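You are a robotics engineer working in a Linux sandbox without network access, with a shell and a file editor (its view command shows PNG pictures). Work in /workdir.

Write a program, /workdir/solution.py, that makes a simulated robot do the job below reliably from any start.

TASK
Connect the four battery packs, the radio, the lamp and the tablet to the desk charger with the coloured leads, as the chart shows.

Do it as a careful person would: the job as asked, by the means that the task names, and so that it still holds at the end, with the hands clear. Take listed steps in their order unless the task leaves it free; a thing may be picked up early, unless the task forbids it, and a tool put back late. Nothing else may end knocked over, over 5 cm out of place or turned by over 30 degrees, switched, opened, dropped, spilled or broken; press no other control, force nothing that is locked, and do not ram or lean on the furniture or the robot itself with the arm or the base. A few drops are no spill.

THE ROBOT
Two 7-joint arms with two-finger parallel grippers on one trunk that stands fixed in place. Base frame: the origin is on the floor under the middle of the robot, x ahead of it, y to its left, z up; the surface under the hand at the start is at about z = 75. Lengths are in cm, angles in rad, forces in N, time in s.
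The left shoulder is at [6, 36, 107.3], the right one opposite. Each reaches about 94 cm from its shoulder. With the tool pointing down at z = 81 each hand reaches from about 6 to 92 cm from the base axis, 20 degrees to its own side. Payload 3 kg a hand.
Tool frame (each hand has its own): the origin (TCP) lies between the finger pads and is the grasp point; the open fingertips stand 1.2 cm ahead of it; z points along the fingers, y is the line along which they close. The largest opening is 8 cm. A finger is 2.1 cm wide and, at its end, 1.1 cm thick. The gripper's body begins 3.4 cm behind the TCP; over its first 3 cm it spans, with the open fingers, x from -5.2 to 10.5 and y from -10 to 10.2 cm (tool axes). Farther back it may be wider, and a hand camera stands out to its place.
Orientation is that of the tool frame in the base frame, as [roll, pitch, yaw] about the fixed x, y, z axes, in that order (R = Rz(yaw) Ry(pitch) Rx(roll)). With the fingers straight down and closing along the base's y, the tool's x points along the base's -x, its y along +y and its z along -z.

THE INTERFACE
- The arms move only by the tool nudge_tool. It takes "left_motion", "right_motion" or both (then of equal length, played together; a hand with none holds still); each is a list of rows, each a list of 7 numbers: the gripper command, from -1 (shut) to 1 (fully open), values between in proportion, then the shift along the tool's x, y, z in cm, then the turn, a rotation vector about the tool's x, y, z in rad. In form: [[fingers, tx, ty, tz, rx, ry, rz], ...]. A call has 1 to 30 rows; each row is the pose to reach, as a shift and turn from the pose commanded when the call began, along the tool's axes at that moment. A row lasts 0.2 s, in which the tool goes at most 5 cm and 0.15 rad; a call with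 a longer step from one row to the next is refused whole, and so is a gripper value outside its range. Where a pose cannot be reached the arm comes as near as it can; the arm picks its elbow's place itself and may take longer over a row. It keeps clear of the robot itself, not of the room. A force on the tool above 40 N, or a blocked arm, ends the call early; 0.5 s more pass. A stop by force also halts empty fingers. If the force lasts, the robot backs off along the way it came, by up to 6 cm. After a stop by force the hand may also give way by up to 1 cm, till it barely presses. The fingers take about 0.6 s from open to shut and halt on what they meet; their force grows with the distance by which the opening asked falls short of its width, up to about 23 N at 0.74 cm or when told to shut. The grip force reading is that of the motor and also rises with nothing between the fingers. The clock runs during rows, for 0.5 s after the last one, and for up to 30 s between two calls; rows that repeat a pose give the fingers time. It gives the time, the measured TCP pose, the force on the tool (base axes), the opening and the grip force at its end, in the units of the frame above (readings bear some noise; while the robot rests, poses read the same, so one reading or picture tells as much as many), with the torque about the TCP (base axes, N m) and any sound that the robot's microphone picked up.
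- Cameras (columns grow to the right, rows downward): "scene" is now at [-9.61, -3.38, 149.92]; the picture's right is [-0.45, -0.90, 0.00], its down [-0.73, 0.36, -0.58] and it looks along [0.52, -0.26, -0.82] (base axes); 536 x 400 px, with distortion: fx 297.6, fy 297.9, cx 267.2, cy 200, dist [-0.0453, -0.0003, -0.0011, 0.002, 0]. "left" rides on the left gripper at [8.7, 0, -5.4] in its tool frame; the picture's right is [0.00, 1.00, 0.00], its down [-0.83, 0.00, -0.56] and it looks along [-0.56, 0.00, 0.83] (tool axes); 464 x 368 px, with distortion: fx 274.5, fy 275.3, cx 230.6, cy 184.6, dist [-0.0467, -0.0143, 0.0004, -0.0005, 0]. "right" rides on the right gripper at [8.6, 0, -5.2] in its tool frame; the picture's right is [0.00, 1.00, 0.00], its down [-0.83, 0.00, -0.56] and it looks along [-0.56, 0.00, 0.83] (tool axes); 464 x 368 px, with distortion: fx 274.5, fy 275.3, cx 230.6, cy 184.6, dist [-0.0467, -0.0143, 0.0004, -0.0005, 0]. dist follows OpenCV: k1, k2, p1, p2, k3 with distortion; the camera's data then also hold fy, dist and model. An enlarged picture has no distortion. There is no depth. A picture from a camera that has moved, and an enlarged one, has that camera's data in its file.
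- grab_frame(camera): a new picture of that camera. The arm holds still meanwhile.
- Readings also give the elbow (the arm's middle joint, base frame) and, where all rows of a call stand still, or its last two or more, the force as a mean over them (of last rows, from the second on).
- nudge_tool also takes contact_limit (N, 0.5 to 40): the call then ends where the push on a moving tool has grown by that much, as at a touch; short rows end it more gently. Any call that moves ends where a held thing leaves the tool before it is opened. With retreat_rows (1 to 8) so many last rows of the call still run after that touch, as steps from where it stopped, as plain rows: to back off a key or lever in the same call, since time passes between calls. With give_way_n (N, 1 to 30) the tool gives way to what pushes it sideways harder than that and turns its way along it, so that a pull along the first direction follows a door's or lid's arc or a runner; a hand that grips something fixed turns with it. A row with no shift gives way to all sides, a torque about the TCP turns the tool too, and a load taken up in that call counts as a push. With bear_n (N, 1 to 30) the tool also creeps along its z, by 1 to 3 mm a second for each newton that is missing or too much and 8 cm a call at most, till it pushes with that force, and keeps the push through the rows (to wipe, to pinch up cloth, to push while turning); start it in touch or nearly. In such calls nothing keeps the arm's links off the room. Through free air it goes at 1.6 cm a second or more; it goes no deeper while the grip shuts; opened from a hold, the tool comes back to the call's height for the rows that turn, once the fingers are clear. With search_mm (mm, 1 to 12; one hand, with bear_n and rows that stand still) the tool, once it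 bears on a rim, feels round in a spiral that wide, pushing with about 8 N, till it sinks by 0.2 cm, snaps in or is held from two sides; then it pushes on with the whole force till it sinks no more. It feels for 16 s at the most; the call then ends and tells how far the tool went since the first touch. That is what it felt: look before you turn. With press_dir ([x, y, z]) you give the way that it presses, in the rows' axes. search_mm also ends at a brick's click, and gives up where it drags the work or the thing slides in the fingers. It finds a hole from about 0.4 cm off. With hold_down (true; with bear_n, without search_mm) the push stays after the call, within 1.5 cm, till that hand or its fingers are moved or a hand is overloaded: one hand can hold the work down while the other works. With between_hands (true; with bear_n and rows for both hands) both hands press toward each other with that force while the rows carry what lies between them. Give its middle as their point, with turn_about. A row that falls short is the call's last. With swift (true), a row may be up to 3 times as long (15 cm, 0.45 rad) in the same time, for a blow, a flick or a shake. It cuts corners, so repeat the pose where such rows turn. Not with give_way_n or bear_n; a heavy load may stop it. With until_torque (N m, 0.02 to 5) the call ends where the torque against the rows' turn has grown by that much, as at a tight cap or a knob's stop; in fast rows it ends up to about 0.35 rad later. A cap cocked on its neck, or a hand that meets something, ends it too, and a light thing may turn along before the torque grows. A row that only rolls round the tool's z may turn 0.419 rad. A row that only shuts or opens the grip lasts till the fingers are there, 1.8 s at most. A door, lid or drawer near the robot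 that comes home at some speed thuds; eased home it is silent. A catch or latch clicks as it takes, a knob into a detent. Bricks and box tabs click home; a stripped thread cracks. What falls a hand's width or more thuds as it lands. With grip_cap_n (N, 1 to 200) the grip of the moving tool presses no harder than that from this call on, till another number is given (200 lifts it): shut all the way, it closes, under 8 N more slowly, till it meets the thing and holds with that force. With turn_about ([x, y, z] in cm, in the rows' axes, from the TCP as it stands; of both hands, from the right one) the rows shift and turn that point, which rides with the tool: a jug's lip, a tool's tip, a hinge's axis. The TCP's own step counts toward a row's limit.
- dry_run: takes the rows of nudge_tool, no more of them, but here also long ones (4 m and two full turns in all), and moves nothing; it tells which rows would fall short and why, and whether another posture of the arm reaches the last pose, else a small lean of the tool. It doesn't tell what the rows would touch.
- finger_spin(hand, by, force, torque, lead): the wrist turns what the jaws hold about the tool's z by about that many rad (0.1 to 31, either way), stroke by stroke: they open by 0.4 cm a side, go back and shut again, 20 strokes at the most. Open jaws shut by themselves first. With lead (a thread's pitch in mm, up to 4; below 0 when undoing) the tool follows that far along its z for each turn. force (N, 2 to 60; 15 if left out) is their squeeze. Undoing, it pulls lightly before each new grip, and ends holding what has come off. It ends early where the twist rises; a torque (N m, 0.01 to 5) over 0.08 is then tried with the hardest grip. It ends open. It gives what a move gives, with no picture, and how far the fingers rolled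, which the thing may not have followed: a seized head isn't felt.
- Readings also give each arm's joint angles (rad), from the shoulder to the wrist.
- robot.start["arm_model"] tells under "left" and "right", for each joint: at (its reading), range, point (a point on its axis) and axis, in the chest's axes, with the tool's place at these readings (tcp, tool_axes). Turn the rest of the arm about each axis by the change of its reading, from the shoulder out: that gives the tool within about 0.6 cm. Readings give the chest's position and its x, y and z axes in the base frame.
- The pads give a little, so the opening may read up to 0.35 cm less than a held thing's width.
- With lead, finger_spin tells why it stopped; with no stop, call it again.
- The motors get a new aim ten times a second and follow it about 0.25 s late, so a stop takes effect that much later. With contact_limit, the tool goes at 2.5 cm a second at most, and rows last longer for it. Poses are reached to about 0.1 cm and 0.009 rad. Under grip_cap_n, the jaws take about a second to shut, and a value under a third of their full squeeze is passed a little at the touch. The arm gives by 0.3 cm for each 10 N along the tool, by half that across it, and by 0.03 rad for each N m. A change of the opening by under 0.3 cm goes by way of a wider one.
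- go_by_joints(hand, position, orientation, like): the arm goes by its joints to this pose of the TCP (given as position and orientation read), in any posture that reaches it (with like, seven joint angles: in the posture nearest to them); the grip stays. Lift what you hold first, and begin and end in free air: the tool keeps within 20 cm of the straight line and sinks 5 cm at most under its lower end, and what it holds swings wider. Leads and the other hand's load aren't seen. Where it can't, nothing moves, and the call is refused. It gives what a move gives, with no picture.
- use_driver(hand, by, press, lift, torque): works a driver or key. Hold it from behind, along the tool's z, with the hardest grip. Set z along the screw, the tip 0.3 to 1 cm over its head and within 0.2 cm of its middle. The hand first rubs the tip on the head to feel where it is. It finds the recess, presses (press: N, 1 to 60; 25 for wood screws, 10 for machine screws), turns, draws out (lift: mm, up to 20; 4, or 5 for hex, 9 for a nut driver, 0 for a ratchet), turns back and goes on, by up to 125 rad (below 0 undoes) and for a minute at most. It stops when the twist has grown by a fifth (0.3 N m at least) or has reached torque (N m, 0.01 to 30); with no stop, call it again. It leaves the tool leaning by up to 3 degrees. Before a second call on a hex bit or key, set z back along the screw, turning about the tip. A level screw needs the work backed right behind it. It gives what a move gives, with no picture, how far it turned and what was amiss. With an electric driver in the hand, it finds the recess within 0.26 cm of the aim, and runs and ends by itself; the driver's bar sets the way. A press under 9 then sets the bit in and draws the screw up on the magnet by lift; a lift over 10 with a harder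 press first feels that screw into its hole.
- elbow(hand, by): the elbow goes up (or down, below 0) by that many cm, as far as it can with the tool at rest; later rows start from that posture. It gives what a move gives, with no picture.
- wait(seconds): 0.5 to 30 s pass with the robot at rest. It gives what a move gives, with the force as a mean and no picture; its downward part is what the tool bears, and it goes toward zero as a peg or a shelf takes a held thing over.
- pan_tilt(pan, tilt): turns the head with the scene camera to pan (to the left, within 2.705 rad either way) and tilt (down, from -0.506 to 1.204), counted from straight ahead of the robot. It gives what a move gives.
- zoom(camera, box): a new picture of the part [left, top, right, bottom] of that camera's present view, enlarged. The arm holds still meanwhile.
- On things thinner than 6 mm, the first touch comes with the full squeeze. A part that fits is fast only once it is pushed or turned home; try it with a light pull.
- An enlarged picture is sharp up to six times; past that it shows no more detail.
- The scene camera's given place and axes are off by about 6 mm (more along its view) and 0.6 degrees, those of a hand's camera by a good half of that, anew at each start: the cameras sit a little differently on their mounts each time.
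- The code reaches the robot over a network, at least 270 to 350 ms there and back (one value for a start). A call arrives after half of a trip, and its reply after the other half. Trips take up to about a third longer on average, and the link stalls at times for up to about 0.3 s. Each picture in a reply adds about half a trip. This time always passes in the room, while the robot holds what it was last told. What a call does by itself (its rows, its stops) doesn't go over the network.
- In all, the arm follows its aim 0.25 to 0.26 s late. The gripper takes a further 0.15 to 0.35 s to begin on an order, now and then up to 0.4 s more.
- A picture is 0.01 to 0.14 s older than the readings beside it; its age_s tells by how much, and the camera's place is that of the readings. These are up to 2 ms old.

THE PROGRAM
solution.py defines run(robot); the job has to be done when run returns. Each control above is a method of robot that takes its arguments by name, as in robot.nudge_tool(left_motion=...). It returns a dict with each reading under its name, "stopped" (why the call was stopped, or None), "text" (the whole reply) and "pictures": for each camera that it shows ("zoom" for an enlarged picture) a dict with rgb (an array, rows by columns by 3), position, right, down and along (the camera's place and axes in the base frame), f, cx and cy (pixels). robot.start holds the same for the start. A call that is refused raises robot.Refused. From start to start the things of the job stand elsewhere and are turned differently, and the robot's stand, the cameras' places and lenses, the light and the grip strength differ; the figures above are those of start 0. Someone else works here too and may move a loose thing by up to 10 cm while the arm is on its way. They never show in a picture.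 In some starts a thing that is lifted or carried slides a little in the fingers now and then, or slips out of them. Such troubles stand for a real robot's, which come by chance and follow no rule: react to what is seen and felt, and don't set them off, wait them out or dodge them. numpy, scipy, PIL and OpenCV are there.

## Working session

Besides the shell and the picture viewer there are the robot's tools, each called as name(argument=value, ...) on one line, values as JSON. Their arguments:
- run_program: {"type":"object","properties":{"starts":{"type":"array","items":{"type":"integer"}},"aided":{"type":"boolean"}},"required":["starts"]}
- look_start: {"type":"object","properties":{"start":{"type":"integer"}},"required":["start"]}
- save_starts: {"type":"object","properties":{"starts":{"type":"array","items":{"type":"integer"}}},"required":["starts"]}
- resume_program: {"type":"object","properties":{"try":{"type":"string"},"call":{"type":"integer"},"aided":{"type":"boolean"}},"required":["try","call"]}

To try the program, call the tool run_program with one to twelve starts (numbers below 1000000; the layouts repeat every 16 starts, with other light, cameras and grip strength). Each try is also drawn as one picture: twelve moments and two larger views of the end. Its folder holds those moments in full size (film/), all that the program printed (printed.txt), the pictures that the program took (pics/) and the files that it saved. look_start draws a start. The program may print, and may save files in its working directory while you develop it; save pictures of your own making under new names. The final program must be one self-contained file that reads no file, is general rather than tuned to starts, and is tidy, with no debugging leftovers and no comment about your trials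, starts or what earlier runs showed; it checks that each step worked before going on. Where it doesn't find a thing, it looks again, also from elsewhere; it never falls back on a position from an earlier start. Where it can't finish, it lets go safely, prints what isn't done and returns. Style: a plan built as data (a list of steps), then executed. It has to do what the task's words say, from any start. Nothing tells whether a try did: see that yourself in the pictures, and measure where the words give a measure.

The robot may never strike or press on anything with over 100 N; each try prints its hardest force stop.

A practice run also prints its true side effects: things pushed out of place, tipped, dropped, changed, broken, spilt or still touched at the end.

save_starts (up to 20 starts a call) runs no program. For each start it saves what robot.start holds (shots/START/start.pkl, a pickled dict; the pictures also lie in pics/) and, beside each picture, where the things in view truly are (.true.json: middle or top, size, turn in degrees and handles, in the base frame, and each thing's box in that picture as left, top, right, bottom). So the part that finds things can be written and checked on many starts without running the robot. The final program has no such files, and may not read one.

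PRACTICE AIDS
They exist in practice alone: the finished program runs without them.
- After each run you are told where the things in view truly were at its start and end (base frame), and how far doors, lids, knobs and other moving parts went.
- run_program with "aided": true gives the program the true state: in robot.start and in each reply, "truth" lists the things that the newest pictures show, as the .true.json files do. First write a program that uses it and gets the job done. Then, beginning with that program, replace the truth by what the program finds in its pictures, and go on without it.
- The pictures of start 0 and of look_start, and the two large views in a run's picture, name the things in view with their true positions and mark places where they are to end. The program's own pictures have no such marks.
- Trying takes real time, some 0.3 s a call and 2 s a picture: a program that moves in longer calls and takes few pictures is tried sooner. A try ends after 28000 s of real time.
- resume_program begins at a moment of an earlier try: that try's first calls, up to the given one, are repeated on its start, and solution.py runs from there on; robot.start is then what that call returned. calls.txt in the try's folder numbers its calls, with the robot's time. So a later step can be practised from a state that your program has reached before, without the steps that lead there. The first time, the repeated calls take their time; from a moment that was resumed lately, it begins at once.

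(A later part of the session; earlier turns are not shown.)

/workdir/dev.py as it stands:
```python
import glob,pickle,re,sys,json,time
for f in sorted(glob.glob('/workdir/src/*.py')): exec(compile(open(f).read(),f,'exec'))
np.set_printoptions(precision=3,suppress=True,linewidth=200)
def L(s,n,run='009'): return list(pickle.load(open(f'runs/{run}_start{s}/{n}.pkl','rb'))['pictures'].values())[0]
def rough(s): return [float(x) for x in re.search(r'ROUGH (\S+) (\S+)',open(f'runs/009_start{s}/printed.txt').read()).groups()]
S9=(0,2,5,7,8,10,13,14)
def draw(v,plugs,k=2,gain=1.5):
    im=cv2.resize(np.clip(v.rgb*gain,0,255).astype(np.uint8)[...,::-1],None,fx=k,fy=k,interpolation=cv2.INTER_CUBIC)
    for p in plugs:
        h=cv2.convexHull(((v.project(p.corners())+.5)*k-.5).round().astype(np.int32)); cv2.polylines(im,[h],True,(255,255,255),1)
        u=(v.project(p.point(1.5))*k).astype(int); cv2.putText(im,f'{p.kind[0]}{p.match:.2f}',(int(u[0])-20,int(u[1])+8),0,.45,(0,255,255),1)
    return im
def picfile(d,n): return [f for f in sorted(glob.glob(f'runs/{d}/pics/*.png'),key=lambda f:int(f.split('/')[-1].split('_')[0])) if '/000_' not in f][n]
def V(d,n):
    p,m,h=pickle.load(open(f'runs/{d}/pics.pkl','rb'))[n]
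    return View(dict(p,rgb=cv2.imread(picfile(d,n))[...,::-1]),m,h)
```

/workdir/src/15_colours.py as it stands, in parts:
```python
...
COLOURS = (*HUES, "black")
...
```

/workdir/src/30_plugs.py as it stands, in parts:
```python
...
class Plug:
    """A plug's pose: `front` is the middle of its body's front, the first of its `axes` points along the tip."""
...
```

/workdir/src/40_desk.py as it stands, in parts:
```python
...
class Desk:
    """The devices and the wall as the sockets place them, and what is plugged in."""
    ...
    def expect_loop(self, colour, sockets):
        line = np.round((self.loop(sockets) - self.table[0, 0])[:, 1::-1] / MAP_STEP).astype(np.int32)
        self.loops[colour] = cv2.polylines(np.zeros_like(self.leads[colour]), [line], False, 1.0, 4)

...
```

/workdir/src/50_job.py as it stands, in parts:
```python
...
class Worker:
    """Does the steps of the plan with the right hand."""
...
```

run_program(starts=[0,1,2,3,4,5,6,7])

```text
start 0: the program ran to its end; ended at 92 s after 36 calls; force stops 0; side effects: none; picture: runs/019_start0/film.png
truly, at the start (base frame, cm): yellow charging lead middle [34.5, 1.0, 75.2]; yellow barrel plug middle [46.7, 2.2, 75.5], turned -95.0 degrees; yellow barrel plug middle [46.3, -2.6, 75.5], turned -95.0 degrees; black charging lead middle [41.4, -8.7, 75.2]; black barrel plug middle [52.7, -3.7, 75.5], turned -77.0 degrees; black barrel plug middle [53.8, -8.4, 75.5], turned -77.0 degrees; red charging lead middle [37.9, -17.7, 75.2]; red barrel plug middle [49.4, -13.0, 75.5], turned -79.0 degrees; red barrel plug middle [50.1, -17.8, 75.5], turned -80.0 degrees; blue charging lead middle [32.5, -24.7, 75.3]; blue barrel plug middle [44.0, -26.0, 75.5], turned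 -111.0 degrees; blue barrel plug middle [44.0, -30.7, 75.5], turned -111.0 degrees; green charging lead middle [41.9, -33.6, 75.2]; green flat plug middle [54.1, -35.8, 75.4], turned -111.0 degrees; green small plug middle [52.2, -40.2, 75.4], turned -112.0 degrees; orange charging lead middle [33.3, -44.0, 75.2]
truly, at the end (base frame, cm): yellow charging lead middle [34.5, 1.0, 75.2]; yellow barrel plug middle [46.7, 2.2, 75.5], turned -95.0 degrees; yellow barrel plug middle [46.3, -2.6, 75.5], turned -95.0 degrees; black charging lead middle [41.4, -8.7, 75.2]; black barrel plug middle [52.7, -3.7, 75.5], turned -77.0 degrees; black barrel plug middle [53.8, -8.4, 75.5], turned -77.0 degrees; red charging lead middle [37.9, -17.7, 75.2]; red barrel plug middle [49.4, -13.0, 75.5], turned -79.0 degrees; red barrel plug middle [50.1, -17.8, 75.5], turned -80.0 degrees; blue charging lead middle [32.5, -24.7, 75.3]; blue barrel plug middle [44.0, -26.0, 75.5], turned -111.0 degrees; blue barrel plug middle [44.0, -30.7, 75.5], turned -111.0 degrees; green charging lead middle [41.9, -33.6, 75.2]; green flat plug middle [54.1, -35.8, 75.4], turned -111.0 degrees; green small plug middle [52.2, -40.2, 75.4], turned -112.0 degrees; orange charging lead middle [33.3, -44.0, 75.2]

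start 1: the program ran to its end; ended at 91 s after 36 calls; force stops 0; side effects: none; picture: runs/019_start1/film.png
truly, at the start (base frame, cm): yellow charging lead middle [43.0, 9.7, 75.2]; yellow barrel plug middle [55.3, 9.3, 75.5], turned -103.0 degrees; yellow barrel plug middle [54.2, 4.6, 75.5], turned -103.0 degrees; black charging lead middle [44.7, -13.6, 75.3]; black barrel plug middle [54.5, -6.2, 75.5], turned -63.0 degrees; black barrel plug middle [56.7, -10.5, 75.5], turned -63.0 degrees; red charging lead middle [33.1, -19.1, 75.3]; red barrel plug middle [45.1, -14.5, 75.5], turned -75.0 degrees; red barrel plug middle [44.5, -19.1, 75.6], turned -69.0 degrees; blue charging lead middle [41.2, -23.9, 75.3]; blue barrel plug middle [52.0, -20.5, 75.5], turned -86.0 degrees; blue barrel plug middle [54.2, -24.5, 75.5], turned -83.0 degrees; green charging lead middle [40.3, -37.5, 75.2]; green flat plug middle [52.5, -35.7, 75.4], turned -93.0 degrees; green small plug middle [52.1, -40.5, 75.4], turned -93.0 degrees; orange charging lead middle [35.2, -54.0, 75.2]
truly, at the end (base frame, cm): yellow charging lead middle [43.0, 9.7, 75.2]; yellow barrel plug middle [55.3, 9.3, 75.5], turned -103.0 degrees; yellow barrel plug middle [54.2, 4.6, 75.5], turned -103.0 degrees; black charging lead middle [44.7, -13.6, 75.3]; black barrel plug middle [54.5, -6.2, 75.5], turned -63.0 degrees; black barrel plug middle [56.7, -10.5, 75.5], turned -63.0 degrees; red charging lead middle [33.1, -19.1, 75.3]; red barrel plug middle [45.1, -14.5, 75.5], turned -75.0 degrees; red barrel plug middle [44.5, -19.1, 75.6], turned -69.0 degrees; blue charging lead middle [41.2, -23.9, 75.3]; blue barrel plug middle [52.0, -20.5, 75.5], turned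 -86.0 degrees; blue barrel plug middle [54.2, -24.5, 75.5], turned -83.0 degrees; green charging lead middle [40.3, -37.5, 75.2]; green flat plug middle [52.5, -35.7, 75.4], turned -93.0 degrees; green small plug middle [52.1, -40.5, 75.4], turned -93.0 degrees; orange charging lead middle [35.2, -54.0, 75.2]

start 2: the program ran to its end; ended at 97 s after 36 calls; force stops 0; side effects: none; picture: runs/019_start2/film.png
truly, at the start (base frame, cm): yellow charging lead middle [48.9, 5.9, 75.2]; yellow barrel plug middle [60.7, 9.4, 75.5], turned -85.0 degrees; yellow barrel plug middle [61.1, 4.6, 75.5], turned -85.0 degrees; black charging lead middle [56.6, 0.9, 75.2]; black barrel plug middle [69.1, 2.8, 75.5], turned -106.0 degrees; black barrel plug middle [67.8, -1.9, 75.5], turned -106.0 degrees; red charging lead middle [57.1, -18.4, 75.2]; red barrel plug middle [66.8, -10.9, 75.5], turned -64.0 degrees; red barrel plug middle [69.0, -15.2, 75.5], turned -64.0 degrees; blue charging lead middle [56.5, -33.5, 75.6]; blue barrel plug middle [66.7, -26.7, 75.5], turned -72.0 degrees; blue barrel plug middle [68.2, -31.3, 75.5], turned -72.0 degrees; green charging lead middle [50.0, -29.6, 75.2]; green flat plug middle [61.7, -33.3, 75.4], turned -118.0 degrees; green small plug middle [59.3, -37.4, 75.4], turned -118.0 degrees; orange charging lead middle [45.2, -42.3, 75.2]
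truly, at the end (base frame, cm): yellow charging lead middle [48.9, 5.9, 75.2]; yellow barrel plug middle [60.7, 9.4, 75.5], turned -85.0 degrees; yellow barrel plug middle [61.1, 4.6, 75.5], turned -85.0 degrees; black charging lead middle [56.6, 0.9, 75.2]; black barrel plug middle [69.1, 2.8, 75.5], turned -106.0 degrees; black barrel plug middle [67.8, -1.9, 75.5], turned -106.0 degrees; red charging lead middle [57.1, -18.4, 75.2]; red barrel plug middle [66.8, -10.9, 75.5], turned -64.0 degrees; red barrel plug middle [69.0, -15.2, 75.5], turned -64.0 degrees; blue charging lead middle [56.5, -33.5, 75.6]; blue barrel plug middle [66.7, -26.7, 75.5], turned -72.0 degrees; blue barrel plug middle [68.2, -31.3, 75.5], turned -72.0 degrees; green charging lead middle [50.0, -29.6, 75.2]; green flat plug middle [61.7, -33.3, 75.4], turned -118.0 degrees; green small plug middle [59.3, -37.4, 75.4], turned -118.0 degrees; orange charging lead middle [45.2, -42.3, 75.2]

start 3: the program ran to its end; ended at 93 s after 36 calls; force stops 0; side effects: none; picture: runs/019_start3/film.png
truly, at the start (base frame, cm): yellow charging lead middle [44.7, 19.8, 75.4]; yellow barrel plug middle [56.9, 20.3, 75.5], turned -96.0 degrees; yellow barrel plug middle [56.4, 15.7, 75.5], turned -105.0 degrees; black charging lead middle [44.4, 14.1, 75.2]; black barrel plug middle [55.2, 8.5, 75.5], turned -122.0 degrees; black barrel plug middle [52.4, 4.6, 75.5], turned -126.0 degrees; red charging lead middle [40.2, 0.7, 75.2]; red barrel plug middle [52.5, -0.3, 75.5], turned -106.0 degrees; red barrel plug middle [51.2, -4.9, 75.5], turned -106.0 degrees; blue charging lead middle [45.3, -9.3, 75.2]; blue barrel plug middle [57.6, -10.0, 75.5], turned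 -105.0 degrees; blue barrel plug middle [56.4, -14.7, 75.5], turned -105.0 degrees; green charging lead middle [36.0, -24.9, 75.3]; green flat plug middle [46.5, -19.0, 75.4], turned -68.0 degrees; green small plug middle [48.2, -23.4, 75.4], turned -72.0 degrees; orange charging lead middle [37.5, -30.3, 75.2]
truly, at the end (base frame, cm): yellow charging lead middle [44.7, 19.8, 75.4]; yellow barrel plug middle [56.9, 20.3, 75.5], turned -96.0 degrees; yellow barrel plug middle [56.4, 15.7, 75.5], turned -105.0 degrees; black charging lead middle [44.4, 14.1, 75.2]; black barrel plug middle [55.2, 8.5, 75.5], turned -122.0 degrees; black barrel plug middle [52.4, 4.6, 75.5], turned -126.0 degrees; red charging lead middle [40.2, 0.7, 75.2]; red barrel plug middle [52.5, -0.3, 75.5], turned -106.0 degrees; red barrel plug middle [51.2, -4.9, 75.5], turned -106.0 degrees; blue charging lead middle [45.3, -9.3, 75.2]; blue barrel plug middle [57.6, -10.0, 75.5], turned -105.0 degrees; blue barrel plug middle [56.4, -14.7, 75.5], turned -105.0 degrees; green charging lead middle [36.0, -24.9, 75.3]; green flat plug middle [46.5, -19.0, 75.4], turned -68.0 degrees; green small plug middle [48.2, -23.4, 75.4], turned -72.0 degrees; orange charging lead middle [37.5, -30.3, 75.2]

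start 4: the program ran to its end; ended at 92 s after 36 calls; force stops 0; side effects: none; picture: runs/019_start4/film.png
truly, at the start (base frame, cm): yellow charging lead middle [48.3, -2.7, 75.2]; yellow barrel plug middle [60.3, 0.4, 75.5], turned -86.0 degrees; yellow barrel plug middle [60.6, -4.4, 75.5], turned -86.0 degrees; black charging lead middle [50.5, -10.8, 75.2]; black barrel plug middle [62.7, -9.7, 75.5], turned -96.0 degrees; black barrel plug middle [62.2, -14.5, 75.5], turned -96.0 degrees; red charging lead middle [50.4, -20.7, 75.2]; red barrel plug middle [62.6, -21.7, 75.5], turned -106.0 degrees; red barrel plug middle [61.3, -26.3, 75.5], turned -106.0 degrees; blue charging lead middle [48.4, -29.2, 75.2]; blue barrel plug middle [61.0, -30.0, 75.5], turned -95.0 degrees; blue barrel plug middle [59.3, -33.6, 75.5], turned -102.0 degrees; green charging lead middle [51.3, -38.4, 75.2]; green flat plug middle [63.5, -40.7, 75.4], turned -107.0 degrees; green small plug middle [61.5, -44.9, 75.4], turned -113.0 degrees; orange charging lead middle [45.8, -57.5, 75.4]
truly, at the end (base frame, cm): yellow charging lead middle [48.3, -2.7, 75.2]; yellow barrel plug middle [60.3, 0.4, 75.5], turned -86.0 degrees; yellow barrel plug middle [60.6, -4.4, 75.5], turned -86.0 degrees; black charging lead middle [50.5, -10.8, 75.2]; black barrel plug middle [62.7, -9.7, 75.5], turned -96.0 degrees; black barrel plug middle [62.2, -14.5, 75.5], turned -96.0 degrees; red charging lead middle [50.4, -20.7, 75.2]; red barrel plug middle [62.6, -21.7, 75.5], turned -106.0 degrees; red barrel plug middle [61.3, -26.3, 75.5], turned -106.0 degrees; blue charging lead middle [48.4, -29.2, 75.2]; blue barrel plug middle [61.0, -30.0, 75.5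], turned -95.0 degrees; blue barrel plug middle [59.3, -33.6, 75.5], turned -102.0 degrees; green charging lead middle [51.3, -38.4, 75.2]; green flat plug middle [63.5, -40.7, 75.4], turned -107.0 degrees; green small plug middle [61.5, -44.9, 75.4], turned -113.0 degrees; orange charging lead middle [45.8, -57.5, 75.4]

start 5: the program ran to its end; ended at 92 s after 36 calls; force stops 0; side effects: none; picture: runs/019_start5/film.png
truly, at the start (base frame, cm): yellow charging lead middle [33.9, -7.7, 75.2]; yellow barrel plug middle [46.2, -8.1, 75.6], turned -106.0 degrees; yellow barrel plug middle [45.0, -13.0, 75.6], turned -99.0 degrees; black charging lead middle [47.1, -8.5, 75.2]; black barrel plug middle [58.5, -3.6, 75.5], turned -78.0 degrees; black barrel plug middle [59.4, -8.3, 75.5], turned -78.0 degrees; red charging lead middle [45.7, -16.5, 75.2]; red barrel plug middle [57.7, -13.8, 75.5], turned -89.0 degrees; red barrel plug middle [57.8, -18.6, 75.5], turned -89.0 degrees; blue charging lead middle [40.7, -25.0, 75.2]; blue barrel plug middle [52.4, -28.8, 75.5], turned -120.0 degrees; blue barrel plug middle [50.0, -33.0, 75.5], turned -120.0 degrees; green charging lead middle [41.6, -48.5, 75.2]; green flat plug middle [52.2, -42.2, 75.4], turned -70.0 degrees; green small plug middle [53.7, -46.7, 75.4], turned -70.0 degrees; orange charging lead middle [46.1, -56.1, 75.2]
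truly, at the end (base frame, cm): yellow charging lead middle [33.9, -7.7, 75.2]; yellow barrel plug middle [46.2, -8.1, 75.6], turned -106.0 degrees; yellow barrel plug middle [45.0, -13.0, 75.6], turned -99.0 degrees; black charging lead middle [47.1, -8.5, 75.2]; black barrel plug middle [58.5, -3.6, 75.5], turned -78.0 degrees; black barrel plug middle [59.4, -8.3, 75.5], turned -78.0 degrees; red charging lead middle [45.7, -16.5, 75.2]; red barrel plug middle [57.7, -13.8, 75.5], turned -89.0 degrees; red barrel plug middle [57.8, -18.6, 75.5], turned -89.0 degrees; blue charging lead middle [40.7, -25.0, 75.2]; blue barrel plug middle [52.4, -28.8, 75.5], turned -120.0 degrees; blue barrel plug middle [50.0, -33.0, 75.5], turned -120.0 degrees; green charging lead middle [41.6, -48.5, 75.2]; green flat plug middle [52.2, -42.2, 75.4], turned -70.0 degrees; green small plug middle [53.7, -46.7, 75.4], turned -70.0 degrees; orange charging lead middle [46.1, -56.1, 75.2]

start 6: the program ran to its end; ended at 96 s after 36 calls; force stops 0; side effects: none; picture: runs/019_start6/film.png
truly, at the start (base frame, cm): yellow charging lead middle [36.6, 10.0, 75.2]; yellow barrel plug middle [48.9, 8.7, 75.5], turned -108.0 degrees; yellow barrel plug middle [47.4, 4.1, 75.5], turned -108.0 degrees; black charging lead middle [46.7, -5.4, 75.2]; black barrel plug middle [58.8, -2.9, 75.5], turned -90.0 degrees; black barrel plug middle [58.9, -7.7, 75.5], turned -90.0 degrees; red charging lead middle [42.4, -13.7, 75.2]; red barrel plug middle [54.6, -13.0, 75.5], turned -98.0 degrees; red barrel plug middle [54.0, -17.7, 75.5], turned -98.0 degrees; blue charging lead middle [44.2, -31.3, 75.3]; blue barrel plug middle [55.6, -27.1, 75.5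], turned -81.0 degrees; blue barrel plug middle [56.4, -31.9, 75.5], turned -81.0 degrees; green charging lead middle [35.3, -27.2, 75.2]; green flat plug middle [47.3, -24.3, 75.4], turned -87.0 degrees; green small plug middle [47.4, -29.1, 75.4], turned -87.0 degrees; orange charging lead middle [43.8, -42.3, 75.2]
truly, at the end (base frame, cm): yellow charging lead middle [36.6, 10.0, 75.2]; yellow barrel plug middle [48.9, 8.7, 75.5], turned -108.0 degrees; yellow barrel plug middle [47.4, 4.1, 75.5], turned -108.0 degrees; black charging lead middle [46.7, -5.4, 75.2]; black barrel plug middle [58.8, -2.9, 75.5], turned -90.0 degrees; black barrel plug middle [58.9, -7.7, 75.5], turned -90.0 degrees; red charging lead middle [42.4, -13.7, 75.2]; red barrel plug middle [54.6, -13.0, 75.5], turned -98.0 degrees; red barrel plug middle [54.0, -17.7, 75.5], turned -98.0 degrees; blue charging lead middle [44.2, -31.3, 75.3]; blue barrel plug middle [55.6, -27.1, 75.5], turned -81.0 degrees; blue barrel plug middle [56.4, -31.9, 75.5], turned -81.0 degrees; green charging lead middle [35.3, -27.2, 75.2]; green flat plug middle [47.3, -24.3, 75.4], turned -87.0 degrees; green small plug middle [47.4, -29.1, 75.4], turned -87.0 degrees; orange charging lead middle [43.8, -42.3, 75.2]

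start 7: the program ran to its end; ended at 92 s after 36 calls; force stops 0; side effects: none; picture: runs/019_start7/film.png
truly, at the start (base frame, cm): yellow charging lead middle [46.7, 17.2, 75.4]; yellow barrel plug middle [57.7, 23.3, 75.5], turned -69.0 degrees; yellow barrel plug middle [58.5, 18.6, 75.5], turned -75.0 degrees; black charging lead middle [45.7, 8.6, 75.4]; black barrel plug middle [57.7, 7.4, 75.5], turned -104.0 degrees; black barrel plug middle [56.7, 2.7, 75.5], turned -106.0 degrees; red charging lead middle [40.8, -5.6, 75.2]; red barrel plug middle [52.3, -2.3, 75.5], turned -84.0 degrees; red barrel plug middle [53.1, -4.8, 75.5], turned -80.0 degrees; blue charging lead middle [40.7, -11.0, 75.4]; blue barrel plug middle [53.1, -10.5, 75.5], turned -97.0 degrees; blue barrel plug middle [52.2, -15.1, 75.5], turned -101.0 degrees; green charging lead middle [41.9, -18.4, 75.2]; green flat plug middle [54.1, -20.4, 75.4], turned -110.0 degrees; green small plug middle [52.3, -24.8, 75.4], turned -110.0 degrees; orange charging lead middle [46.5, -28.3, 75.2]
truly, at the end (base frame, cm): yellow charging lead middle [46.7, 17.2, 75.4]; yellow barrel plug middle [57.7, 23.3, 75.5], turned -69.0 degrees; yellow barrel plug middle [58.5, 18.6, 75.5], turned -75.0 degrees; black charging lead middle [45.7, 8.6, 75.4]; black barrel plug middle [57.7, 7.4, 75.5], turned -104.0 degrees; black barrel plug middle [56.7, 2.7, 75.5], turned -106.0 degrees; red charging lead middle [40.8, -5.6, 75.2]; red barrel plug middle [52.3, -2.3, 75.5], turned -84.0 degrees; red barrel plug middle [53.1, -4.8, 75.5], turned -80.0 degrees; blue charging lead middle [40.7, -11.0, 75.4]; blue barrel plug middle [53.1, -10.5, 75.5], turned -97.0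 degrees; blue barrel plug middle [52.2, -15.1, 75.5], turned -101.0 degrees; green charging lead middle [41.9, -18.4, 75.2]; green flat plug middle [54.1, -20.4, 75.4], turned -110.0 degrees; green small plug middle [52.3, -24.8, 75.4], turned -110.0 degrees; orange charging lead middle [46.5, -28.3, 75.2]
```

```bash
cd /workdir; for s in 0 1 2 3 4 5 6 7; do echo == $s; grep "^sockets\|^WALL\|^CHART\|^SCAN" runs/019_start$s/log.txt | sed -E 's/^CHART \{.*/CHART ok/; s/^sockets \{[^}]*\}//' | cut -c1-200; done
```

```text
== 0
 [3, 3, 4, 4, 3, 3, 3, 4, 5, 4, 3, 3, 4, 3] [0.88, 1.19, 1.17, 1.94, 0.96, 0.72, 0.75, 0.78, 1.04, 1.08, 1.22, 1.02, 0.85, 0.87]
CHART ok
SCAN 14 91.1
WALL [('port A', 22.4, -11.3, -0.46), ('lamp', 18.1, -13.4, -0.45), ('port B', 13.0, -15.1, -0.56), ('radio', 9.0, -17.6, -0.56)] min match 0.9079248935193569
== 1
 [3, 3, 4, 4, 3, 3, 3, 4, 5, 4, 3, 4, 4, 3] [0.88, 1.11, 0.93, 0.74, 0.94, 0.74, 0.88, 0.79, 1.02, 1.07, 1.09, 0.96, 1.07, 0.81]
CHART ok
SCAN 14 90.6
WALL [('port A', 23.7, -12.2, 0.55), ('lamp', 19.6, -9.7, 0.54), ('port B', 22.4, -3.2, -0.15), ('radio', 17.7, -4.0, -0.16)] min match 0.8911698348197433
== 2
 [3, 3, 4, 4, 3, 3, 3, 4, 5, 4, 3, 4, 4, 2] [0.87, 0.88, 0.9, 1.14, 0.96, 1.24, 0.72, 1.71, 1.04, 1.03, 1.05, 1.07, 1.0, 1.21]
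CHART ok
SCAN 14 96.3
WALL [('port A', 22.9, -14.0, -0.14), ('lamp', 18.1, -14.6, -0.13), ('port B', 10.5, -3.4, -0.21), ('radio', 5.8, -4.5, -0.22)] min match 0.8637546851765676
== 3
 [3, 3, 4, 4, 3, 3, 3, 4, 5, 3, 2, 3, 4, 3] [0.88, 1.04, 1.12, 0.6, 0.8, 0.77, 0.71, 0.93, 0.99, 1.03, 0.95, 1.03, 0.68, 0.78]
CHART ok
SCAN 14 91.8
WALL [('port A', 23.6, -11.6, -0.18), ('lamp', 19.0, -12.7, -0.25), ('port B', 12.7, -6.9, 0.43), ('radio', 8.3, -5.0, 0.43)] min match 0.7825586536420728
== 4
 [3, 3, 4, 4, 3, 3, 3, 4, 5, 4, 3, 3, 4, 3] [0.7, 0.97, 0.88, 0.99, 0.92, 0.75, 0.78, 0.81, 1.08, 1.11, 1.11, 0.98, 0.96, 0.85]
CHART ok
SCAN 14 91.0
WALL [('port A', 24.1, -15.5, 0.42), ('lamp', 19.7, -13.9, 0.45), ('port B', 14.7, -11.5, -0.52), ('radio', 10.6, -14.2, -0.48)] min match 0.878089923289081
== 5
 [3, 3, 4, 4, 3, 3, 3, 4, 5, 4, 3, 3, 4, 3] [0.78, 1.17, 1.9, 1.05, 0.89, 0.72, 0.76, 0.82, 1.04, 1.08, 1.1, 1.1, 0.73, 1.06]
CHART ok
SCAN 14 91.6
WALL [('port A', 23.2, -4.0, 0.2), ('lamp', 18.4, -3.0, 0.19), ('port B', 9.1, -6.6, 0.44), ('radio', 4.8, -4.6, 0.44)] min match 0.8654814615825855
== 6
 [3, 3, 4, 4, 3, 3, 3, 4, 4, 4, 3, 3, 4, 3] [0.9, 1.11, 0.89, 1.69, 0.92, 0.93, 0.74, 0.72, 0.83, 1.02, 1.04, 1.0, 0.89, 0.8]
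CHART ok
SCAN 14 94.9
WALL [('port A', 23.8, -5.4, -0.05), ('lamp', 19.0, -5.8, -0.08), ('port B', 20.9, -12.5, -0.17), ('radio', 16.2, -13.6, -0.21)] min match 0.8958628682042792
== 7
 [3, 3, 4, 4, 3, 3, 3, 4, 5, 4, 3, 3, 4, 3] [1.42, 1.15, 0.96, 1.11, 1.2, 0.68, 1.09, 0.72, 1.01, 1.01, 1.0, 0.99, 0.93, 0.95]
CHART ok
SCAN 14 91.1
WALL [('port A', 25.6, -2.7, -0.24), ('lamp', 21.0, -3.9, -0.24), ('port B', 14.6, -18.1, -0.01), ('radio', 9.8, -18.2, -0.02)] min match 0.9059939173168253
```

run_program(starts=[8,9,10,11,12,13,14,15])

```text
start 8: the program ran to its end; ended at 99 s after 36 calls; force stops 0; side effects: none; picture: runs/020_start8/film.png
truly, at the start (base frame, cm): yellow charging lead middle [45.0, 11.6, 75.3]; yellow barrel plug middle [56.6, 15.7, 75.5], turned -82.0 degrees; yellow barrel plug middle [57.3, 11.0, 75.6], turned -82.0 degrees; black charging lead middle [40.8, -6.2, 74.9]; black barrel plug middle [53.5, -3.3, 75.5], turned -87.0 degrees; black barrel plug middle [52.1, -9.6, 75.6], turned -89.0 degrees; red charging lead middle [54.6, 7.0, 75.2]; red barrel plug middle [66.4, 3.5, 75.5], turned -118.0 degrees; red barrel plug middle [64.1, -0.8, 75.5], turned -118.0 degrees; blue charging lead middle [51.9, -9.0, 75.2]; blue barrel plug middle [64.0, -8.4, 75.5], turned -101.0 degrees; blue barrel plug middle [63.7, -13.4, 75.5], turned -96.0 degrees; green charging lead middle [51.9, -22.8, 75.3]; green flat plug middle [62.9, -19.6, 75.4], turned -97.0 degrees; green small plug middle [64.8, -24.5, 75.4], turned -87.0 degrees; orange charging lead middle [44.6, -24.9, 75.2]
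truly, at the end (base frame, cm): yellow charging lead middle [45.0, 11.6, 75.3]; yellow barrel plug middle [56.6, 15.7, 75.5], turned -82.0 degrees; yellow barrel plug middle [57.3, 11.0, 75.6], turned -82.0 degrees; black charging lead middle [40.8, -6.2, 74.9]; black barrel plug middle [53.5, -3.3, 75.5], turned -87.0 degrees; black barrel plug middle [52.1, -9.6, 75.6], turned -89.0 degrees; red charging lead middle [54.6, 7.0, 75.2]; red barrel plug middle [66.4, 3.5, 75.5], turned -118.0 degrees; red barrel plug middle [64.1, -0.8, 75.5], turned -118.0 degrees; blue charging lead middle [51.9, -9.0, 75.2]; blue barrel plug middle [64.0, -8.4, 75.5], turned -101.0 degrees; blue barrel plug middle [63.7, -13.4, 75.5], turned -96.0 degrees; green charging lead middle [51.9, -22.8, 75.3]; green flat plug middle [62.9, -19.6, 75.4], turned -97.0 degrees; green small plug middle [64.8, -24.5, 75.4], turned -87.0 degrees; orange charging lead middle [44.6, -24.9, 75.2]

start 9: the program ran to its end; ended at 96 s after 36 calls; force stops 0; side effects: none; picture: runs/020_start9/film.png
truly, at the start (base frame, cm): yellow charging lead middle [37.3, -2.3, 75.2]; yellow barrel plug middle [49.3, 0.3, 75.5], turned -89.0 degrees; yellow barrel plug middle [49.4, -4.5, 75.5], turned -89.0 degrees; black charging lead middle [46.1, -8.2, 75.2]; black barrel plug middle [58.2, -6.0, 75.5], turned -91.0 degrees; black barrel plug middle [58.2, -10.8, 75.5], turned -91.0 degrees; red charging lead middle [45.6, -16.2, 75.2]; red barrel plug middle [57.9, -16.5, 75.5], turned -103.0 degrees; red barrel plug middle [56.9, -21.2, 75.5], turned -103.0 degrees; blue charging lead middle [45.6, -31.0, 75.2]; blue barrel plug middle [56.5, -25.3, 75.5], turned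 -74.0 degrees; blue barrel plug middle [57.8, -29.9, 75.5], turned -74.0 degrees; green charging lead middle [45.9, -46.1, 75.4]; green flat plug middle [56.5, -39.8, 75.5], turned -69.0 degrees; green small plug middle [57.6, -43.6, 75.5], turned -74.0 degrees; orange charging lead middle [46.1, -46.2, 75.4]
truly, at the end (base frame, cm): yellow charging lead middle [37.3, -2.3, 75.2]; yellow barrel plug middle [49.3, 0.3, 75.5], turned -89.0 degrees; yellow barrel plug middle [49.4, -4.5, 75.5], turned -89.0 degrees; black charging lead middle [46.1, -8.2, 75.2]; black barrel plug middle [58.2, -6.0, 75.5], turned -91.0 degrees; black barrel plug middle [58.2, -10.8, 75.5], turned -91.0 degrees; red charging lead middle [45.6, -16.2, 75.2]; red barrel plug middle [57.9, -16.5, 75.5], turned -103.0 degrees; red barrel plug middle [56.9, -21.2, 75.5], turned -103.0 degrees; blue charging lead middle [45.6, -31.0, 75.2]; blue barrel plug middle [56.5, -25.3, 75.5], turned -74.0 degrees; blue barrel plug middle [57.8, -29.9, 75.5], turned -74.0 degrees; green charging lead middle [45.9, -46.1, 75.4]; green flat plug middle [56.5, -39.8, 75.5], turned -69.0 degrees; green small plug middle [57.6, -43.6, 75.5], turned -74.0 degrees; orange charging lead middle [46.1, -46.2, 75.4]

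start 10: the program ran to its end; ended at 109 s after 44 calls; force stops 0; side effects: none; picture: runs/020_start10/film.png
truly, at the start (base frame, cm): yellow charging lead middle [48.3, 24.4, 75.2]; yellow barrel plug middle [60.3, 21.8, 75.5], turned -113.0 degrees; yellow barrel plug middle [58.4, 17.4, 75.5], turned -113.0 degrees; black charging lead middle [44.7, 3.1, 75.3]; black barrel plug middle [53.6, 12.1, 75.5], turned -54.0 degrees; black barrel plug middle [56.0, 7.4, 75.5], turned -57.0 degrees; red charging lead middle [41.3, 1.0, 75.5]; red barrel plug middle [52.7, -2.1, 75.6], turned -103.0 degrees; red barrel plug middle [52.9, 4.0, 75.6], turned -67.0 degrees; blue charging lead middle [46.9, -18.4, 75.2]; blue barrel plug middle [59.2, -19.1, 75.5], turned -105.0 degrees; blue barrel plug middle [58.0, -23.8, 75.5], turned -105.0 degrees; green charging lead middle [38.8, -18.4, 75.3]; green flat plug middle [51.1, -19.3, 75.4], turned -105.0 degrees; green small plug middle [49.6, -23.9, 75.4], turned -105.0 degrees; orange charging lead middle [47.4, -39.2, 75.2]
truly, at the end (base frame, cm): yellow charging lead middle [48.3, 24.4, 75.2]; yellow barrel plug middle [60.3, 21.8, 75.5], turned -113.0 degrees; yellow barrel plug middle [58.4, 17.4, 75.5], turned -113.0 degrees; black charging lead middle [44.7, 3.1, 75.3]; black barrel plug middle [53.6, 12.1, 75.5], turned -54.0 degrees; black barrel plug middle [56.0, 7.4, 75.5], turned -57.0 degrees; red charging lead middle [41.3, 1.0, 75.5]; red barrel plug middle [52.7, -2.1, 75.6], turned -103.0 degrees; red barrel plug middle [52.9, 4.0, 75.6], turned -67.0 degrees; blue charging lead middle [46.9, -18.4, 75.2]; blue barrel plug middle [59.2, -19.1, 75.5], turned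 -105.0 degrees; blue barrel plug middle [58.0, -23.8, 75.5], turned -105.0 degrees; green charging lead middle [38.8, -18.4, 75.3]; green flat plug middle [51.1, -19.3, 75.4], turned -105.0 degrees; green small plug middle [49.6, -23.9, 75.4], turned -105.0 degrees; orange charging lead middle [47.4, -39.2, 75.2]

start 11: the program ran to its end; ended at 97 s after 36 calls; force stops 0; side effects: none; picture: runs/020_start11/film.png
truly, at the start (base frame, cm): yellow charging lead middle [43.7, -6.4, 75.2]; yellow barrel plug middle [54.4, -0.4, 75.5], turned -72.0 degrees; yellow barrel plug middle [55.9, -4.9, 75.5], turned -72.0 degrees; black charging lead middle [45.5, -18.4, 75.2]; black barrel plug middle [56.3, -12.4, 75.5], turned -72.0 degrees; black barrel plug middle [57.8, -16.9, 75.5], turned -72.0 degrees; red charging lead middle [43.3, -30.5, 75.2]; red barrel plug middle [52.5, -22.2, 75.5], turned -59.0 degrees; red barrel plug middle [54.6, -26.4, 75.5], turned -66.0 degrees; blue charging lead middle [45.6, -37.3, 75.2]; blue barrel plug middle [56.6, -31.8, 75.5], turned -73.0 degrees; blue barrel plug middle [57.9, -36.5, 75.5], turned -80.0 degrees; green charging lead middle [44.9, -44.1, 75.2]; green flat plug middle [56.6, -40.2, 75.4], turned -83.0 degrees; green small plug middle [57.1, -45.0, 75.4], turned -83.0 degrees; orange charging lead middle [46.6, -57.3, 75.2]
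truly, at the end (base frame, cm): yellow charging lead middle [43.7, -6.4, 75.2]; yellow barrel plug middle [54.4, -0.4, 75.5], turned -72.0 degrees; yellow barrel plug middle [55.9, -4.9, 75.5], turned -72.0 degrees; black charging lead middle [45.5, -18.4, 75.2]; black barrel plug middle [56.3, -12.4, 75.5], turned -72.0 degrees; black barrel plug middle [57.8, -16.9, 75.5], turned -72.0 degrees; red charging lead middle [43.3, -30.5, 75.2]; red barrel plug middle [52.5, -22.2, 75.5], turned -59.0 degrees; red barrel plug middle [54.6, -26.4, 75.5], turned -66.0 degrees; blue charging lead middle [45.6, -37.3, 75.2]; blue barrel plug middle [56.6, -31.8, 75.5], turned -73.0 degrees; blue barrel plug middle [57.9, -36.5, 75.5], turned -80.0 degrees; green charging lead middle [44.9, -44.1, 75.2]; green flat plug middle [56.6, -40.2, 75.4], turned -83.0 degrees; green small plug middle [57.1, -45.0, 75.4], turned -83.0 degrees; orange charging lead middle [46.6, -57.3, 75.2]

start 12: the program ran to its end; ended at 93 s after 36 calls; force stops 0; side effects: none; picture: runs/020_start12/film.png
truly, at the start (base frame, cm): yellow charging lead middle [40.7, 6.9, 75.2]; yellow barrel plug middle [52.6, 10.1, 75.5], turned -86.0 degrees; yellow barrel plug middle [52.9, 5.3, 75.5], turned -86.0 degrees; black charging lead middle [35.2, -8.7, 75.2]; black barrel plug middle [47.5, -8.1, 75.5], turned -99.0 degrees; black barrel plug middle [46.8, -12.9, 75.5], turned -99.0 degrees; red charging lead middle [35.8, -20.4, 75.2]; red barrel plug middle [47.6, -16.9, 75.5], turned -85.0 degrees; red barrel plug middle [48.1, -21.7, 75.5], turned -85.0 degrees; blue charging lead middle [42.7, -33.6, 75.2]; blue barrel plug middle [54.3, -32.6, 75.5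], turned -84.0 degrees; blue barrel plug middle [54.8, -37.3, 75.5], turned -83.0 degrees; green charging lead middle [35.9, -38.3, 75.2]; green flat plug middle [48.2, -37.7, 75.4], turned -99.0 degrees; green small plug middle [47.4, -42.4, 75.4], turned -99.0 degrees; orange charging lead middle [32.8, -47.7, 75.2]
truly, at the end (base frame, cm): yellow charging lead middle [40.7, 6.9, 75.2]; yellow barrel plug middle [52.6, 10.1, 75.5], turned -86.0 degrees; yellow barrel plug middle [52.9, 5.3, 75.5], turned -86.0 degrees; black charging lead middle [35.2, -8.7, 75.2]; black barrel plug middle [47.5, -8.1, 75.5], turned -99.0 degrees; black barrel plug middle [46.8, -12.9, 75.5], turned -99.0 degrees; red charging lead middle [35.8, -20.4, 75.2]; red barrel plug middle [47.6, -16.9, 75.5], turned -85.0 degrees; red barrel plug middle [48.1, -21.7, 75.5], turned -85.0 degrees; blue charging lead middle [42.7, -33.6, 75.2]; blue barrel plug middle [54.3, -32.6, 75.5], turned -84.0 degrees; blue barrel plug middle [54.8, -37.3, 75.5], turned -83.0 degrees; green charging lead middle [35.9, -38.3, 75.2]; green flat plug middle [48.2, -37.7, 75.4], turned -99.0 degrees; green small plug middle [47.4, -42.4, 75.4], turned -99.0 degrees; orange charging lead middle [32.8, -47.7, 75.2]

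start 13: the program ran to its end; ended at 95 s after 36 calls; force stops 0; side effects: none; picture: runs/020_start13/film.png
truly, at the start (base frame, cm): yellow charging lead middle [54.9, 9.8, 75.2]; yellow barrel plug middle [67.1, 12.1, 75.5], turned -91.0 degrees; yellow barrel plug middle [67.0, 7.3, 75.5], turned -91.0 degrees; black charging lead middle [54.1, 3.4, 75.2]; black barrel plug middle [66.4, 3.8, 75.5], turned -99.0 degrees; black barrel plug middle [65.6, -0.9, 75.5], turned -99.0 degrees; red charging lead middle [55.4, -4.7, 76.5]; red barrel plug middle [67.4, -2.7, 75.5], turned -103.0 degrees; red barrel plug middle [67.1, -7.5, 75.5], turned -46.0 degrees; blue charging lead middle [54.4, -9.7, 75.3]; blue barrel plug middle [65.9, -14.3, 75.5], turned -125.0 degrees; blue barrel plug middle [63.1, -18.2, 75.5], turned -123.0 degrees; green charging lead middle [56.8, -29.5, 75.2]; green flat plug middle [69.0, -28.0, 75.4], turned -94.0 degrees; green small plug middle [68.6, -32.8, 75.4], turned -94.0 degrees; orange charging lead middle [52.5, -44.0, 75.2]
truly, at the end (base frame, cm): yellow charging lead middle [54.9, 9.8, 75.2]; yellow barrel plug middle [67.1, 12.1, 75.5], turned -91.0 degrees; yellow barrel plug middle [67.0, 7.3, 75.5], turned -91.0 degrees; black charging lead middle [54.1, 3.4, 75.2]; black barrel plug middle [66.4, 3.8, 75.5], turned -99.0 degrees; black barrel plug middle [65.6, -0.9, 75.5], turned -99.0 degrees; red charging lead middle [55.4, -4.7, 76.5]; red barrel plug middle [67.4, -2.7, 75.5], turned -103.0 degrees; red barrel plug middle [67.1, -7.5, 75.5], turned -46.0 degrees; blue charging lead middle [54.4, -9.7, 75.3]; blue barrel plug middle [65.9, -14.3, 75.5], turned -125.0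 degrees; blue barrel plug middle [63.1, -18.2, 75.5], turned -123.0 degrees; green charging lead middle [56.8, -29.5, 75.2]; green flat plug middle [69.0, -28.0, 75.4], turned -94.0 degrees; green small plug middle [68.6, -32.8, 75.4], turned -94.0 degrees; orange charging lead middle [52.5, -44.0, 75.2]

start 14: the program ran to its end; ended at 99 s after 36 calls; force stops 0; side effects: none; picture: runs/020_start14/film.png
truly, at the start (base frame, cm): yellow charging lead middle [29.6, 4.8, 75.2]; yellow barrel plug middle [39.1, 11.1, 75.5], turned -69.0 degrees; yellow barrel plug middle [42.1, 8.2, 75.5], turned -73.0 degrees; black charging lead middle [31.9, -0.7, 76.4]; black barrel plug middle [43.7, 2.8, 75.7], turned -73.0 degrees; black barrel plug middle [43.9, -2.0, 75.5], turned -100.0 degrees; red charging lead middle [41.8, -0.8, 75.2]; red barrel plug middle [53.2, 3.5, 75.5], turned -80.0 degrees; red barrel plug middle [54.1, -1.2, 75.5], turned -80.0 degrees; blue charging lead middle [38.6, -17.9, 75.2]; blue barrel plug middle [50.6, -15.0, 75.5], turned -87.0 degrees; blue barrel plug middle [50.8, -19.8, 75.5], turned -87.0 degrees; green charging lead middle [39.0, -27.9, 75.2]; green flat plug middle [50.9, -24.6, 75.4], turned -86.0 degrees; green small plug middle [51.1, -29.4, 75.4], turned -86.0 degrees; orange charging lead middle [31.2, -36.0, 75.2]
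truly, at the end (base frame, cm): yellow charging lead middle [29.6, 4.8, 75.2]; yellow barrel plug middle [39.1, 11.1, 75.5], turned -69.0 degrees; yellow barrel plug middle [42.1, 8.2, 75.5], turned -73.0 degrees; black charging lead middle [31.9, -0.7, 76.4]; black barrel plug middle [43.7, 2.8, 75.7], turned -73.0 degrees; black barrel plug middle [43.9, -2.0, 75.5], turned -100.0 degrees; red charging lead middle [41.8, -0.8, 75.2]; red barrel plug middle [53.2, 3.5, 75.5], turned -80.0 degrees; red barrel plug middle [54.1, -1.2, 75.5], turned -80.0 degrees; blue charging lead middle [38.6, -17.9, 75.2]; blue barrel plug middle [50.6, -15.0, 75.5], turned -87.0 degrees; blue barrel plug middle [50.8, -19.8, 75.5], turned -87.0 degrees; green charging lead middle [39.0, -27.9, 75.2]; green flat plug middle [50.9, -24.6, 75.4], turned -86.0 degrees; green small plug middle [51.1, -29.4, 75.4], turned -86.0 degrees; orange charging lead middle [31.2, -36.0, 75.2]

start 15: the program ran to its end; ended at 96 s after 36 calls; force stops 0; side effects: none; picture: runs/020_start15/film.png
truly, at the start (base frame, cm): yellow charging lead middle [50.8, 4.6, 75.2]; yellow barrel plug middle [63.0, 6.4, 75.5], turned -92.0 degrees; yellow barrel plug middle [62.8, 1.6, 75.5], turned -92.0 degrees; black charging lead middle [47.0, -8.7, 75.4]; black barrel plug middle [57.9, -2.8, 75.6], turned -70.0 degrees; black barrel plug middle [59.1, -7.2, 75.6], turned -71.0 degrees; red charging lead middle [52.8, -8.5, 75.2]; red barrel plug middle [64.2, -13.2, 75.5], turned -125.0 degrees; red barrel plug middle [61.5, -17.1, 75.5], turned -123.0 degrees; blue charging lead middle [47.7, -24.4, 75.2]; blue barrel plug middle [59.6, -21.3, 75.5], turned -86.0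 degrees; blue barrel plug middle [59.9, -26.1, 75.5], turned -86.0 degrees; green charging lead middle [44.4, -33.8, 75.3]; green flat plug middle [56.9, -33.6, 75.4], turned -96.0 degrees; green small plug middle [55.4, -38.2, 75.5], turned -101.0 degrees; orange charging lead middle [51.9, -33.5, 75.4]
truly, at the end (base frame, cm): yellow charging lead middle [50.8, 4.6, 75.2]; yellow barrel plug middle [63.0, 6.4, 75.5], turned -92.0 degrees; yellow barrel plug middle [62.8, 1.6, 75.5], turned -92.0 degrees; black charging lead middle [47.0, -8.7, 75.4]; black barrel plug middle [57.9, -2.8, 75.6], turned -70.0 degrees; black barrel plug middle [59.1, -7.2, 75.6], turned -71.0 degrees; red charging lead middle [52.8, -8.5, 75.2]; red barrel plug middle [64.2, -13.2, 75.5], turned -125.0 degrees; red barrel plug middle [61.5, -17.1, 75.5], turned -123.0 degrees; blue charging lead middle [47.7, -24.4, 75.2]; blue barrel plug middle [59.6, -21.3, 75.5], turned -86.0 degrees; blue barrel plug middle [59.9, -26.1, 75.5], turned -86.0 degrees; green charging lead middle [44.4, -33.8, 75.3]; green flat plug middle [56.9, -33.6, 75.4], turned -96.0 degrees; green small plug middle [55.4, -38.2, 75.5], turned -101.0 degrees; orange charging lead middle [51.9, -33.5, 75.4]
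```

```bash
cd /workdir; for s in 8 9 10 11 12 13 14 15; do echo == $s; grep "^sockets\|^WALL\|^CHART\|^SCAN" runs/020_start$s/log.txt | sed -E 's/^CHART \{.*/CHART ok/; s/^sockets \{[^}]*\}//' | cut -c1-200 | tr '\n' ' '; echo; done; cat runs/019*/log.txt runs/020*/log.txt | grep "^CHART" | sort | uniq -c | cut -c1-50
cat >> dev.py <<'E'
def state(s):
    d=f'runs/0{19 if s<8 else 20}_start{s}'
    w=Worker.__new__(Worker); w.desk=Desk(pickle.load(open(d+'/desk.pkl','rb'))[1]); st,leads=pickle.load(open(d+'/state.pkl','rb'))
    w.desk.leads=leads; w.lying={}; w.colour_of={}; w.partner={}; w.misses=0; w.held=None
    for k,(c,kind,f,a,m) in st.items(): w.lying[k]=Plug(c,kind,f,a); w.lying[k].match=m
    for colour,(port,device) in {'red': ('port 4', 'pack 3'), 'orange': ('port A', 'lamp'), 'yellow': ('port 3', 'pack 4'), 'green': ('port C', 'tablet'), 'blue': ('port 2', 'pack 1'), 'purple': ('port B', 'radio'), 'black': ('port 1', 'pack 2')}.items():
        w.colour_of.update({port: colour, device: colour}); w.partner.update({port: device, device: port}); w.desk.expect_loop(colour,(port,device))
    return w
BGR={'red':(0,0,220),'orange':(0,130,255),'yellow':(0,210,230),'green':(0,160,0),'blue':(220,80,0),'purple':(200,0,150),'black':(0,0,0)}
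def mapimg(w,k=0.5):
    d=w.desk; im=np.full((*d.table.shape[:2],3),235.,np.float32)
    for c in COLOURS[::-1]: a=d.leads[c][...,None]; im=im*(1-a)+a*np.array(BGR[c])
    im=np.pad(im,((0,12),(0,0),(0,0)),constant_values=180).astype(np.uint8)
    for s,p in d.sockets.items(): cv2.circle(im,(int((p[1]-d.table[0,0,1])*10),im.shape[0]-7),6,BGR[w.colour_of[s]],-1)
    return cv2.resize(im[::-1,::-1],None,fx=k,fy=k,interpolation=cv2.INTER_AREA)
E
python - <<'E'
from dev import *
ims=[]
for s in range(16):
    im=mapimg(state(s),0.55)[:185,:440].copy(); cv2.putText(im,str(s),(3,175),0,.6,(0,0,0),1); ims.append(np.pad(im,((0,188-im.shape[0]),(0,446-im.shape[1]),(0,0))))
ims+= [np.zeros_like(ims[0])]*2
cv2.imwrite('m.png',np.vstack([np.hstack(ims[i:i+3]) for i in range(0,18,3)]))
E
```

```text
== 8
 [3, 3, 4, 4, 3, 3, 3, 4, 4, 3, 2, 3, 4, 3] [0.94, 1.01, 1.13, 0.99, 0.86, 0.86, 0.78, 0.82, 1.02, 1.05, 1.04, 1.3, 0.97, 0.9] CHART ok SCAN 14 98.3 WALL [('port A', 30.8, -13.8, -0.13), ('lamp', 23.7, -16.2, -0.21), ('port B', 21.2, -5.0, 0.08), ('radio', 16.4, -4.6, 0.07)] min match 0.8138287953893756 
== 9
 [3, 3, 4, 4, 3, 3, 3, 4, 5, 4, 3, 4, 4, 3] [0.83, 0.93, 0.93, 1.19, 0.98, 1.21, 0.87, 0.75, 1.14, 1.08, 1.05, 0.93, 0.91, 0.78] CHART ok SCAN 14 95.7 WALL [('port A', 24.4, -3.6, -0.48), ('lamp', 20.4, -6.0, -0.51), ('port B', 20.3, -11.7, 0.07), ('radio', 15.5, -11.5, 0.06)] min match 0.9125972005706625 
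== 10
 [3, 3, 4, 4, 3, 3, 3, 4, 4, 4, 3, 3, 4, 3] [0.89, 1.03, 0.82, 0.67, 0.86, 0.73, 0.75, 0.79, 0.95, 0.97, 0.96, 0.89, 0.7, 0.91] CHART None CHART None CHART None CHART None CHART ok SCAN 14 107.9 WALL [('port A', 22.8, -4.3, 0.43), ('lamp', 18.3, -2.1, 0.45), ('port B', 9.0, -7.7, 0.16), ('radio', 4.2, -7.0, 0.15)] min match 0.8342254757742077 
== 11
 [3, 3, 4, 4, 3, 3, 3, 4, 5, 4, 3, 4, 4, 3] [0.82, 1.16, 1.09, 1.0, 1.09, 0.82, 0.81, 0.83, 1.01, 1.17, 1.05, 1.22, 1.03, 0.82] CHART ok SCAN 14 95.8 WALL [('port A', 22.0, -3.4, 0.19), ('lamp', 17.2, -2.4, 0.18), ('port B', 10.8, -7.2, 0.04), ('radio', 6.0, -7.0, 0.04)] min match 0.8459848989290497 
== 12
 [3, 3, 4, 4, 3, 3, 3, 4, 5, 4, 3, 3, 4, 3] [1.43, 1.37, 1.16, 0.93, 0.99, 0.79, 0.75, 0.79, 1.05, 1.09, 1.27, 1.13, 0.87, 0.85] CHART ok SCAN 14 92.8 WALL [('port A', 23.6, -11.5, -0.05), ('lamp', 18.8, -11.7, -0.04), ('port B', 10.6, -4.3, -0.42), ('radio', 6.2, -6.2, -0.42)] min match 0.8899610030377081 
== 13
 [2, 3, 4, 4, 3, 3, 3, 4, 5, 4, 3, 3, 4, 3] [0.73, 0.97, 1.13, 0.94, 0.87, 0.78, 0.8, 0.75, 1.0, 1.02, 1.05, 0.92, 0.8, 0.86] CHART ok SCAN 14 94.3 WALL [('port A', 21.9, -13.5, 0.38), ('lamp', 17.4, -11.9, 0.35), ('port B', 9.6, -9.1, 0.38), ('radio', 5.1, -7.4, 0.37)] min match 0.8739246301752853 
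== 14
 [3, 3, 4, 4, 3, 3, 3, 4, 5, 4, 2, 3, 4, 3] [0.75, 0.93, 0.85, 0.69, 1.14, 0.8, 0.79, 0.84, 1.03, 1.03, 1.13, 0.9, 0.81, 0.85] CHART ok SCAN 14 98.2 WALL [('port A', 23.0, -13.0, -0.24), ('lamp', 18.3, -14.2, -0.24), ('port B', 9.9, -6.1, -0.4), ('radio', 5.5, -7.9, -0.4)] min match 0.8739687830509483 
== 15
 [3, 3, 4, 4, 3, 3, 3, 4, 5, 4, 3, 3, 4, 3] [0.82, 1.03, 1.11, 0.98, 1.59, 0.72, 0.73, 0.78, 1.02, 1.42, 1.04, 0.95, 0.84, 0.85] CHART ok SCAN 14 95.7 WALL [('port A', 35.0, -2.5, 0.07), ('lamp', 30.1, -2.6, 0.17), ('port B', 15.2, -14.9, -0.13), ('radio', 10.4, -15.5, -0.14)] min match 0.8866913030213004 
      4 CHART None
     16 CHART {'red': ('port 4', 'pack 3'), 'orang
```

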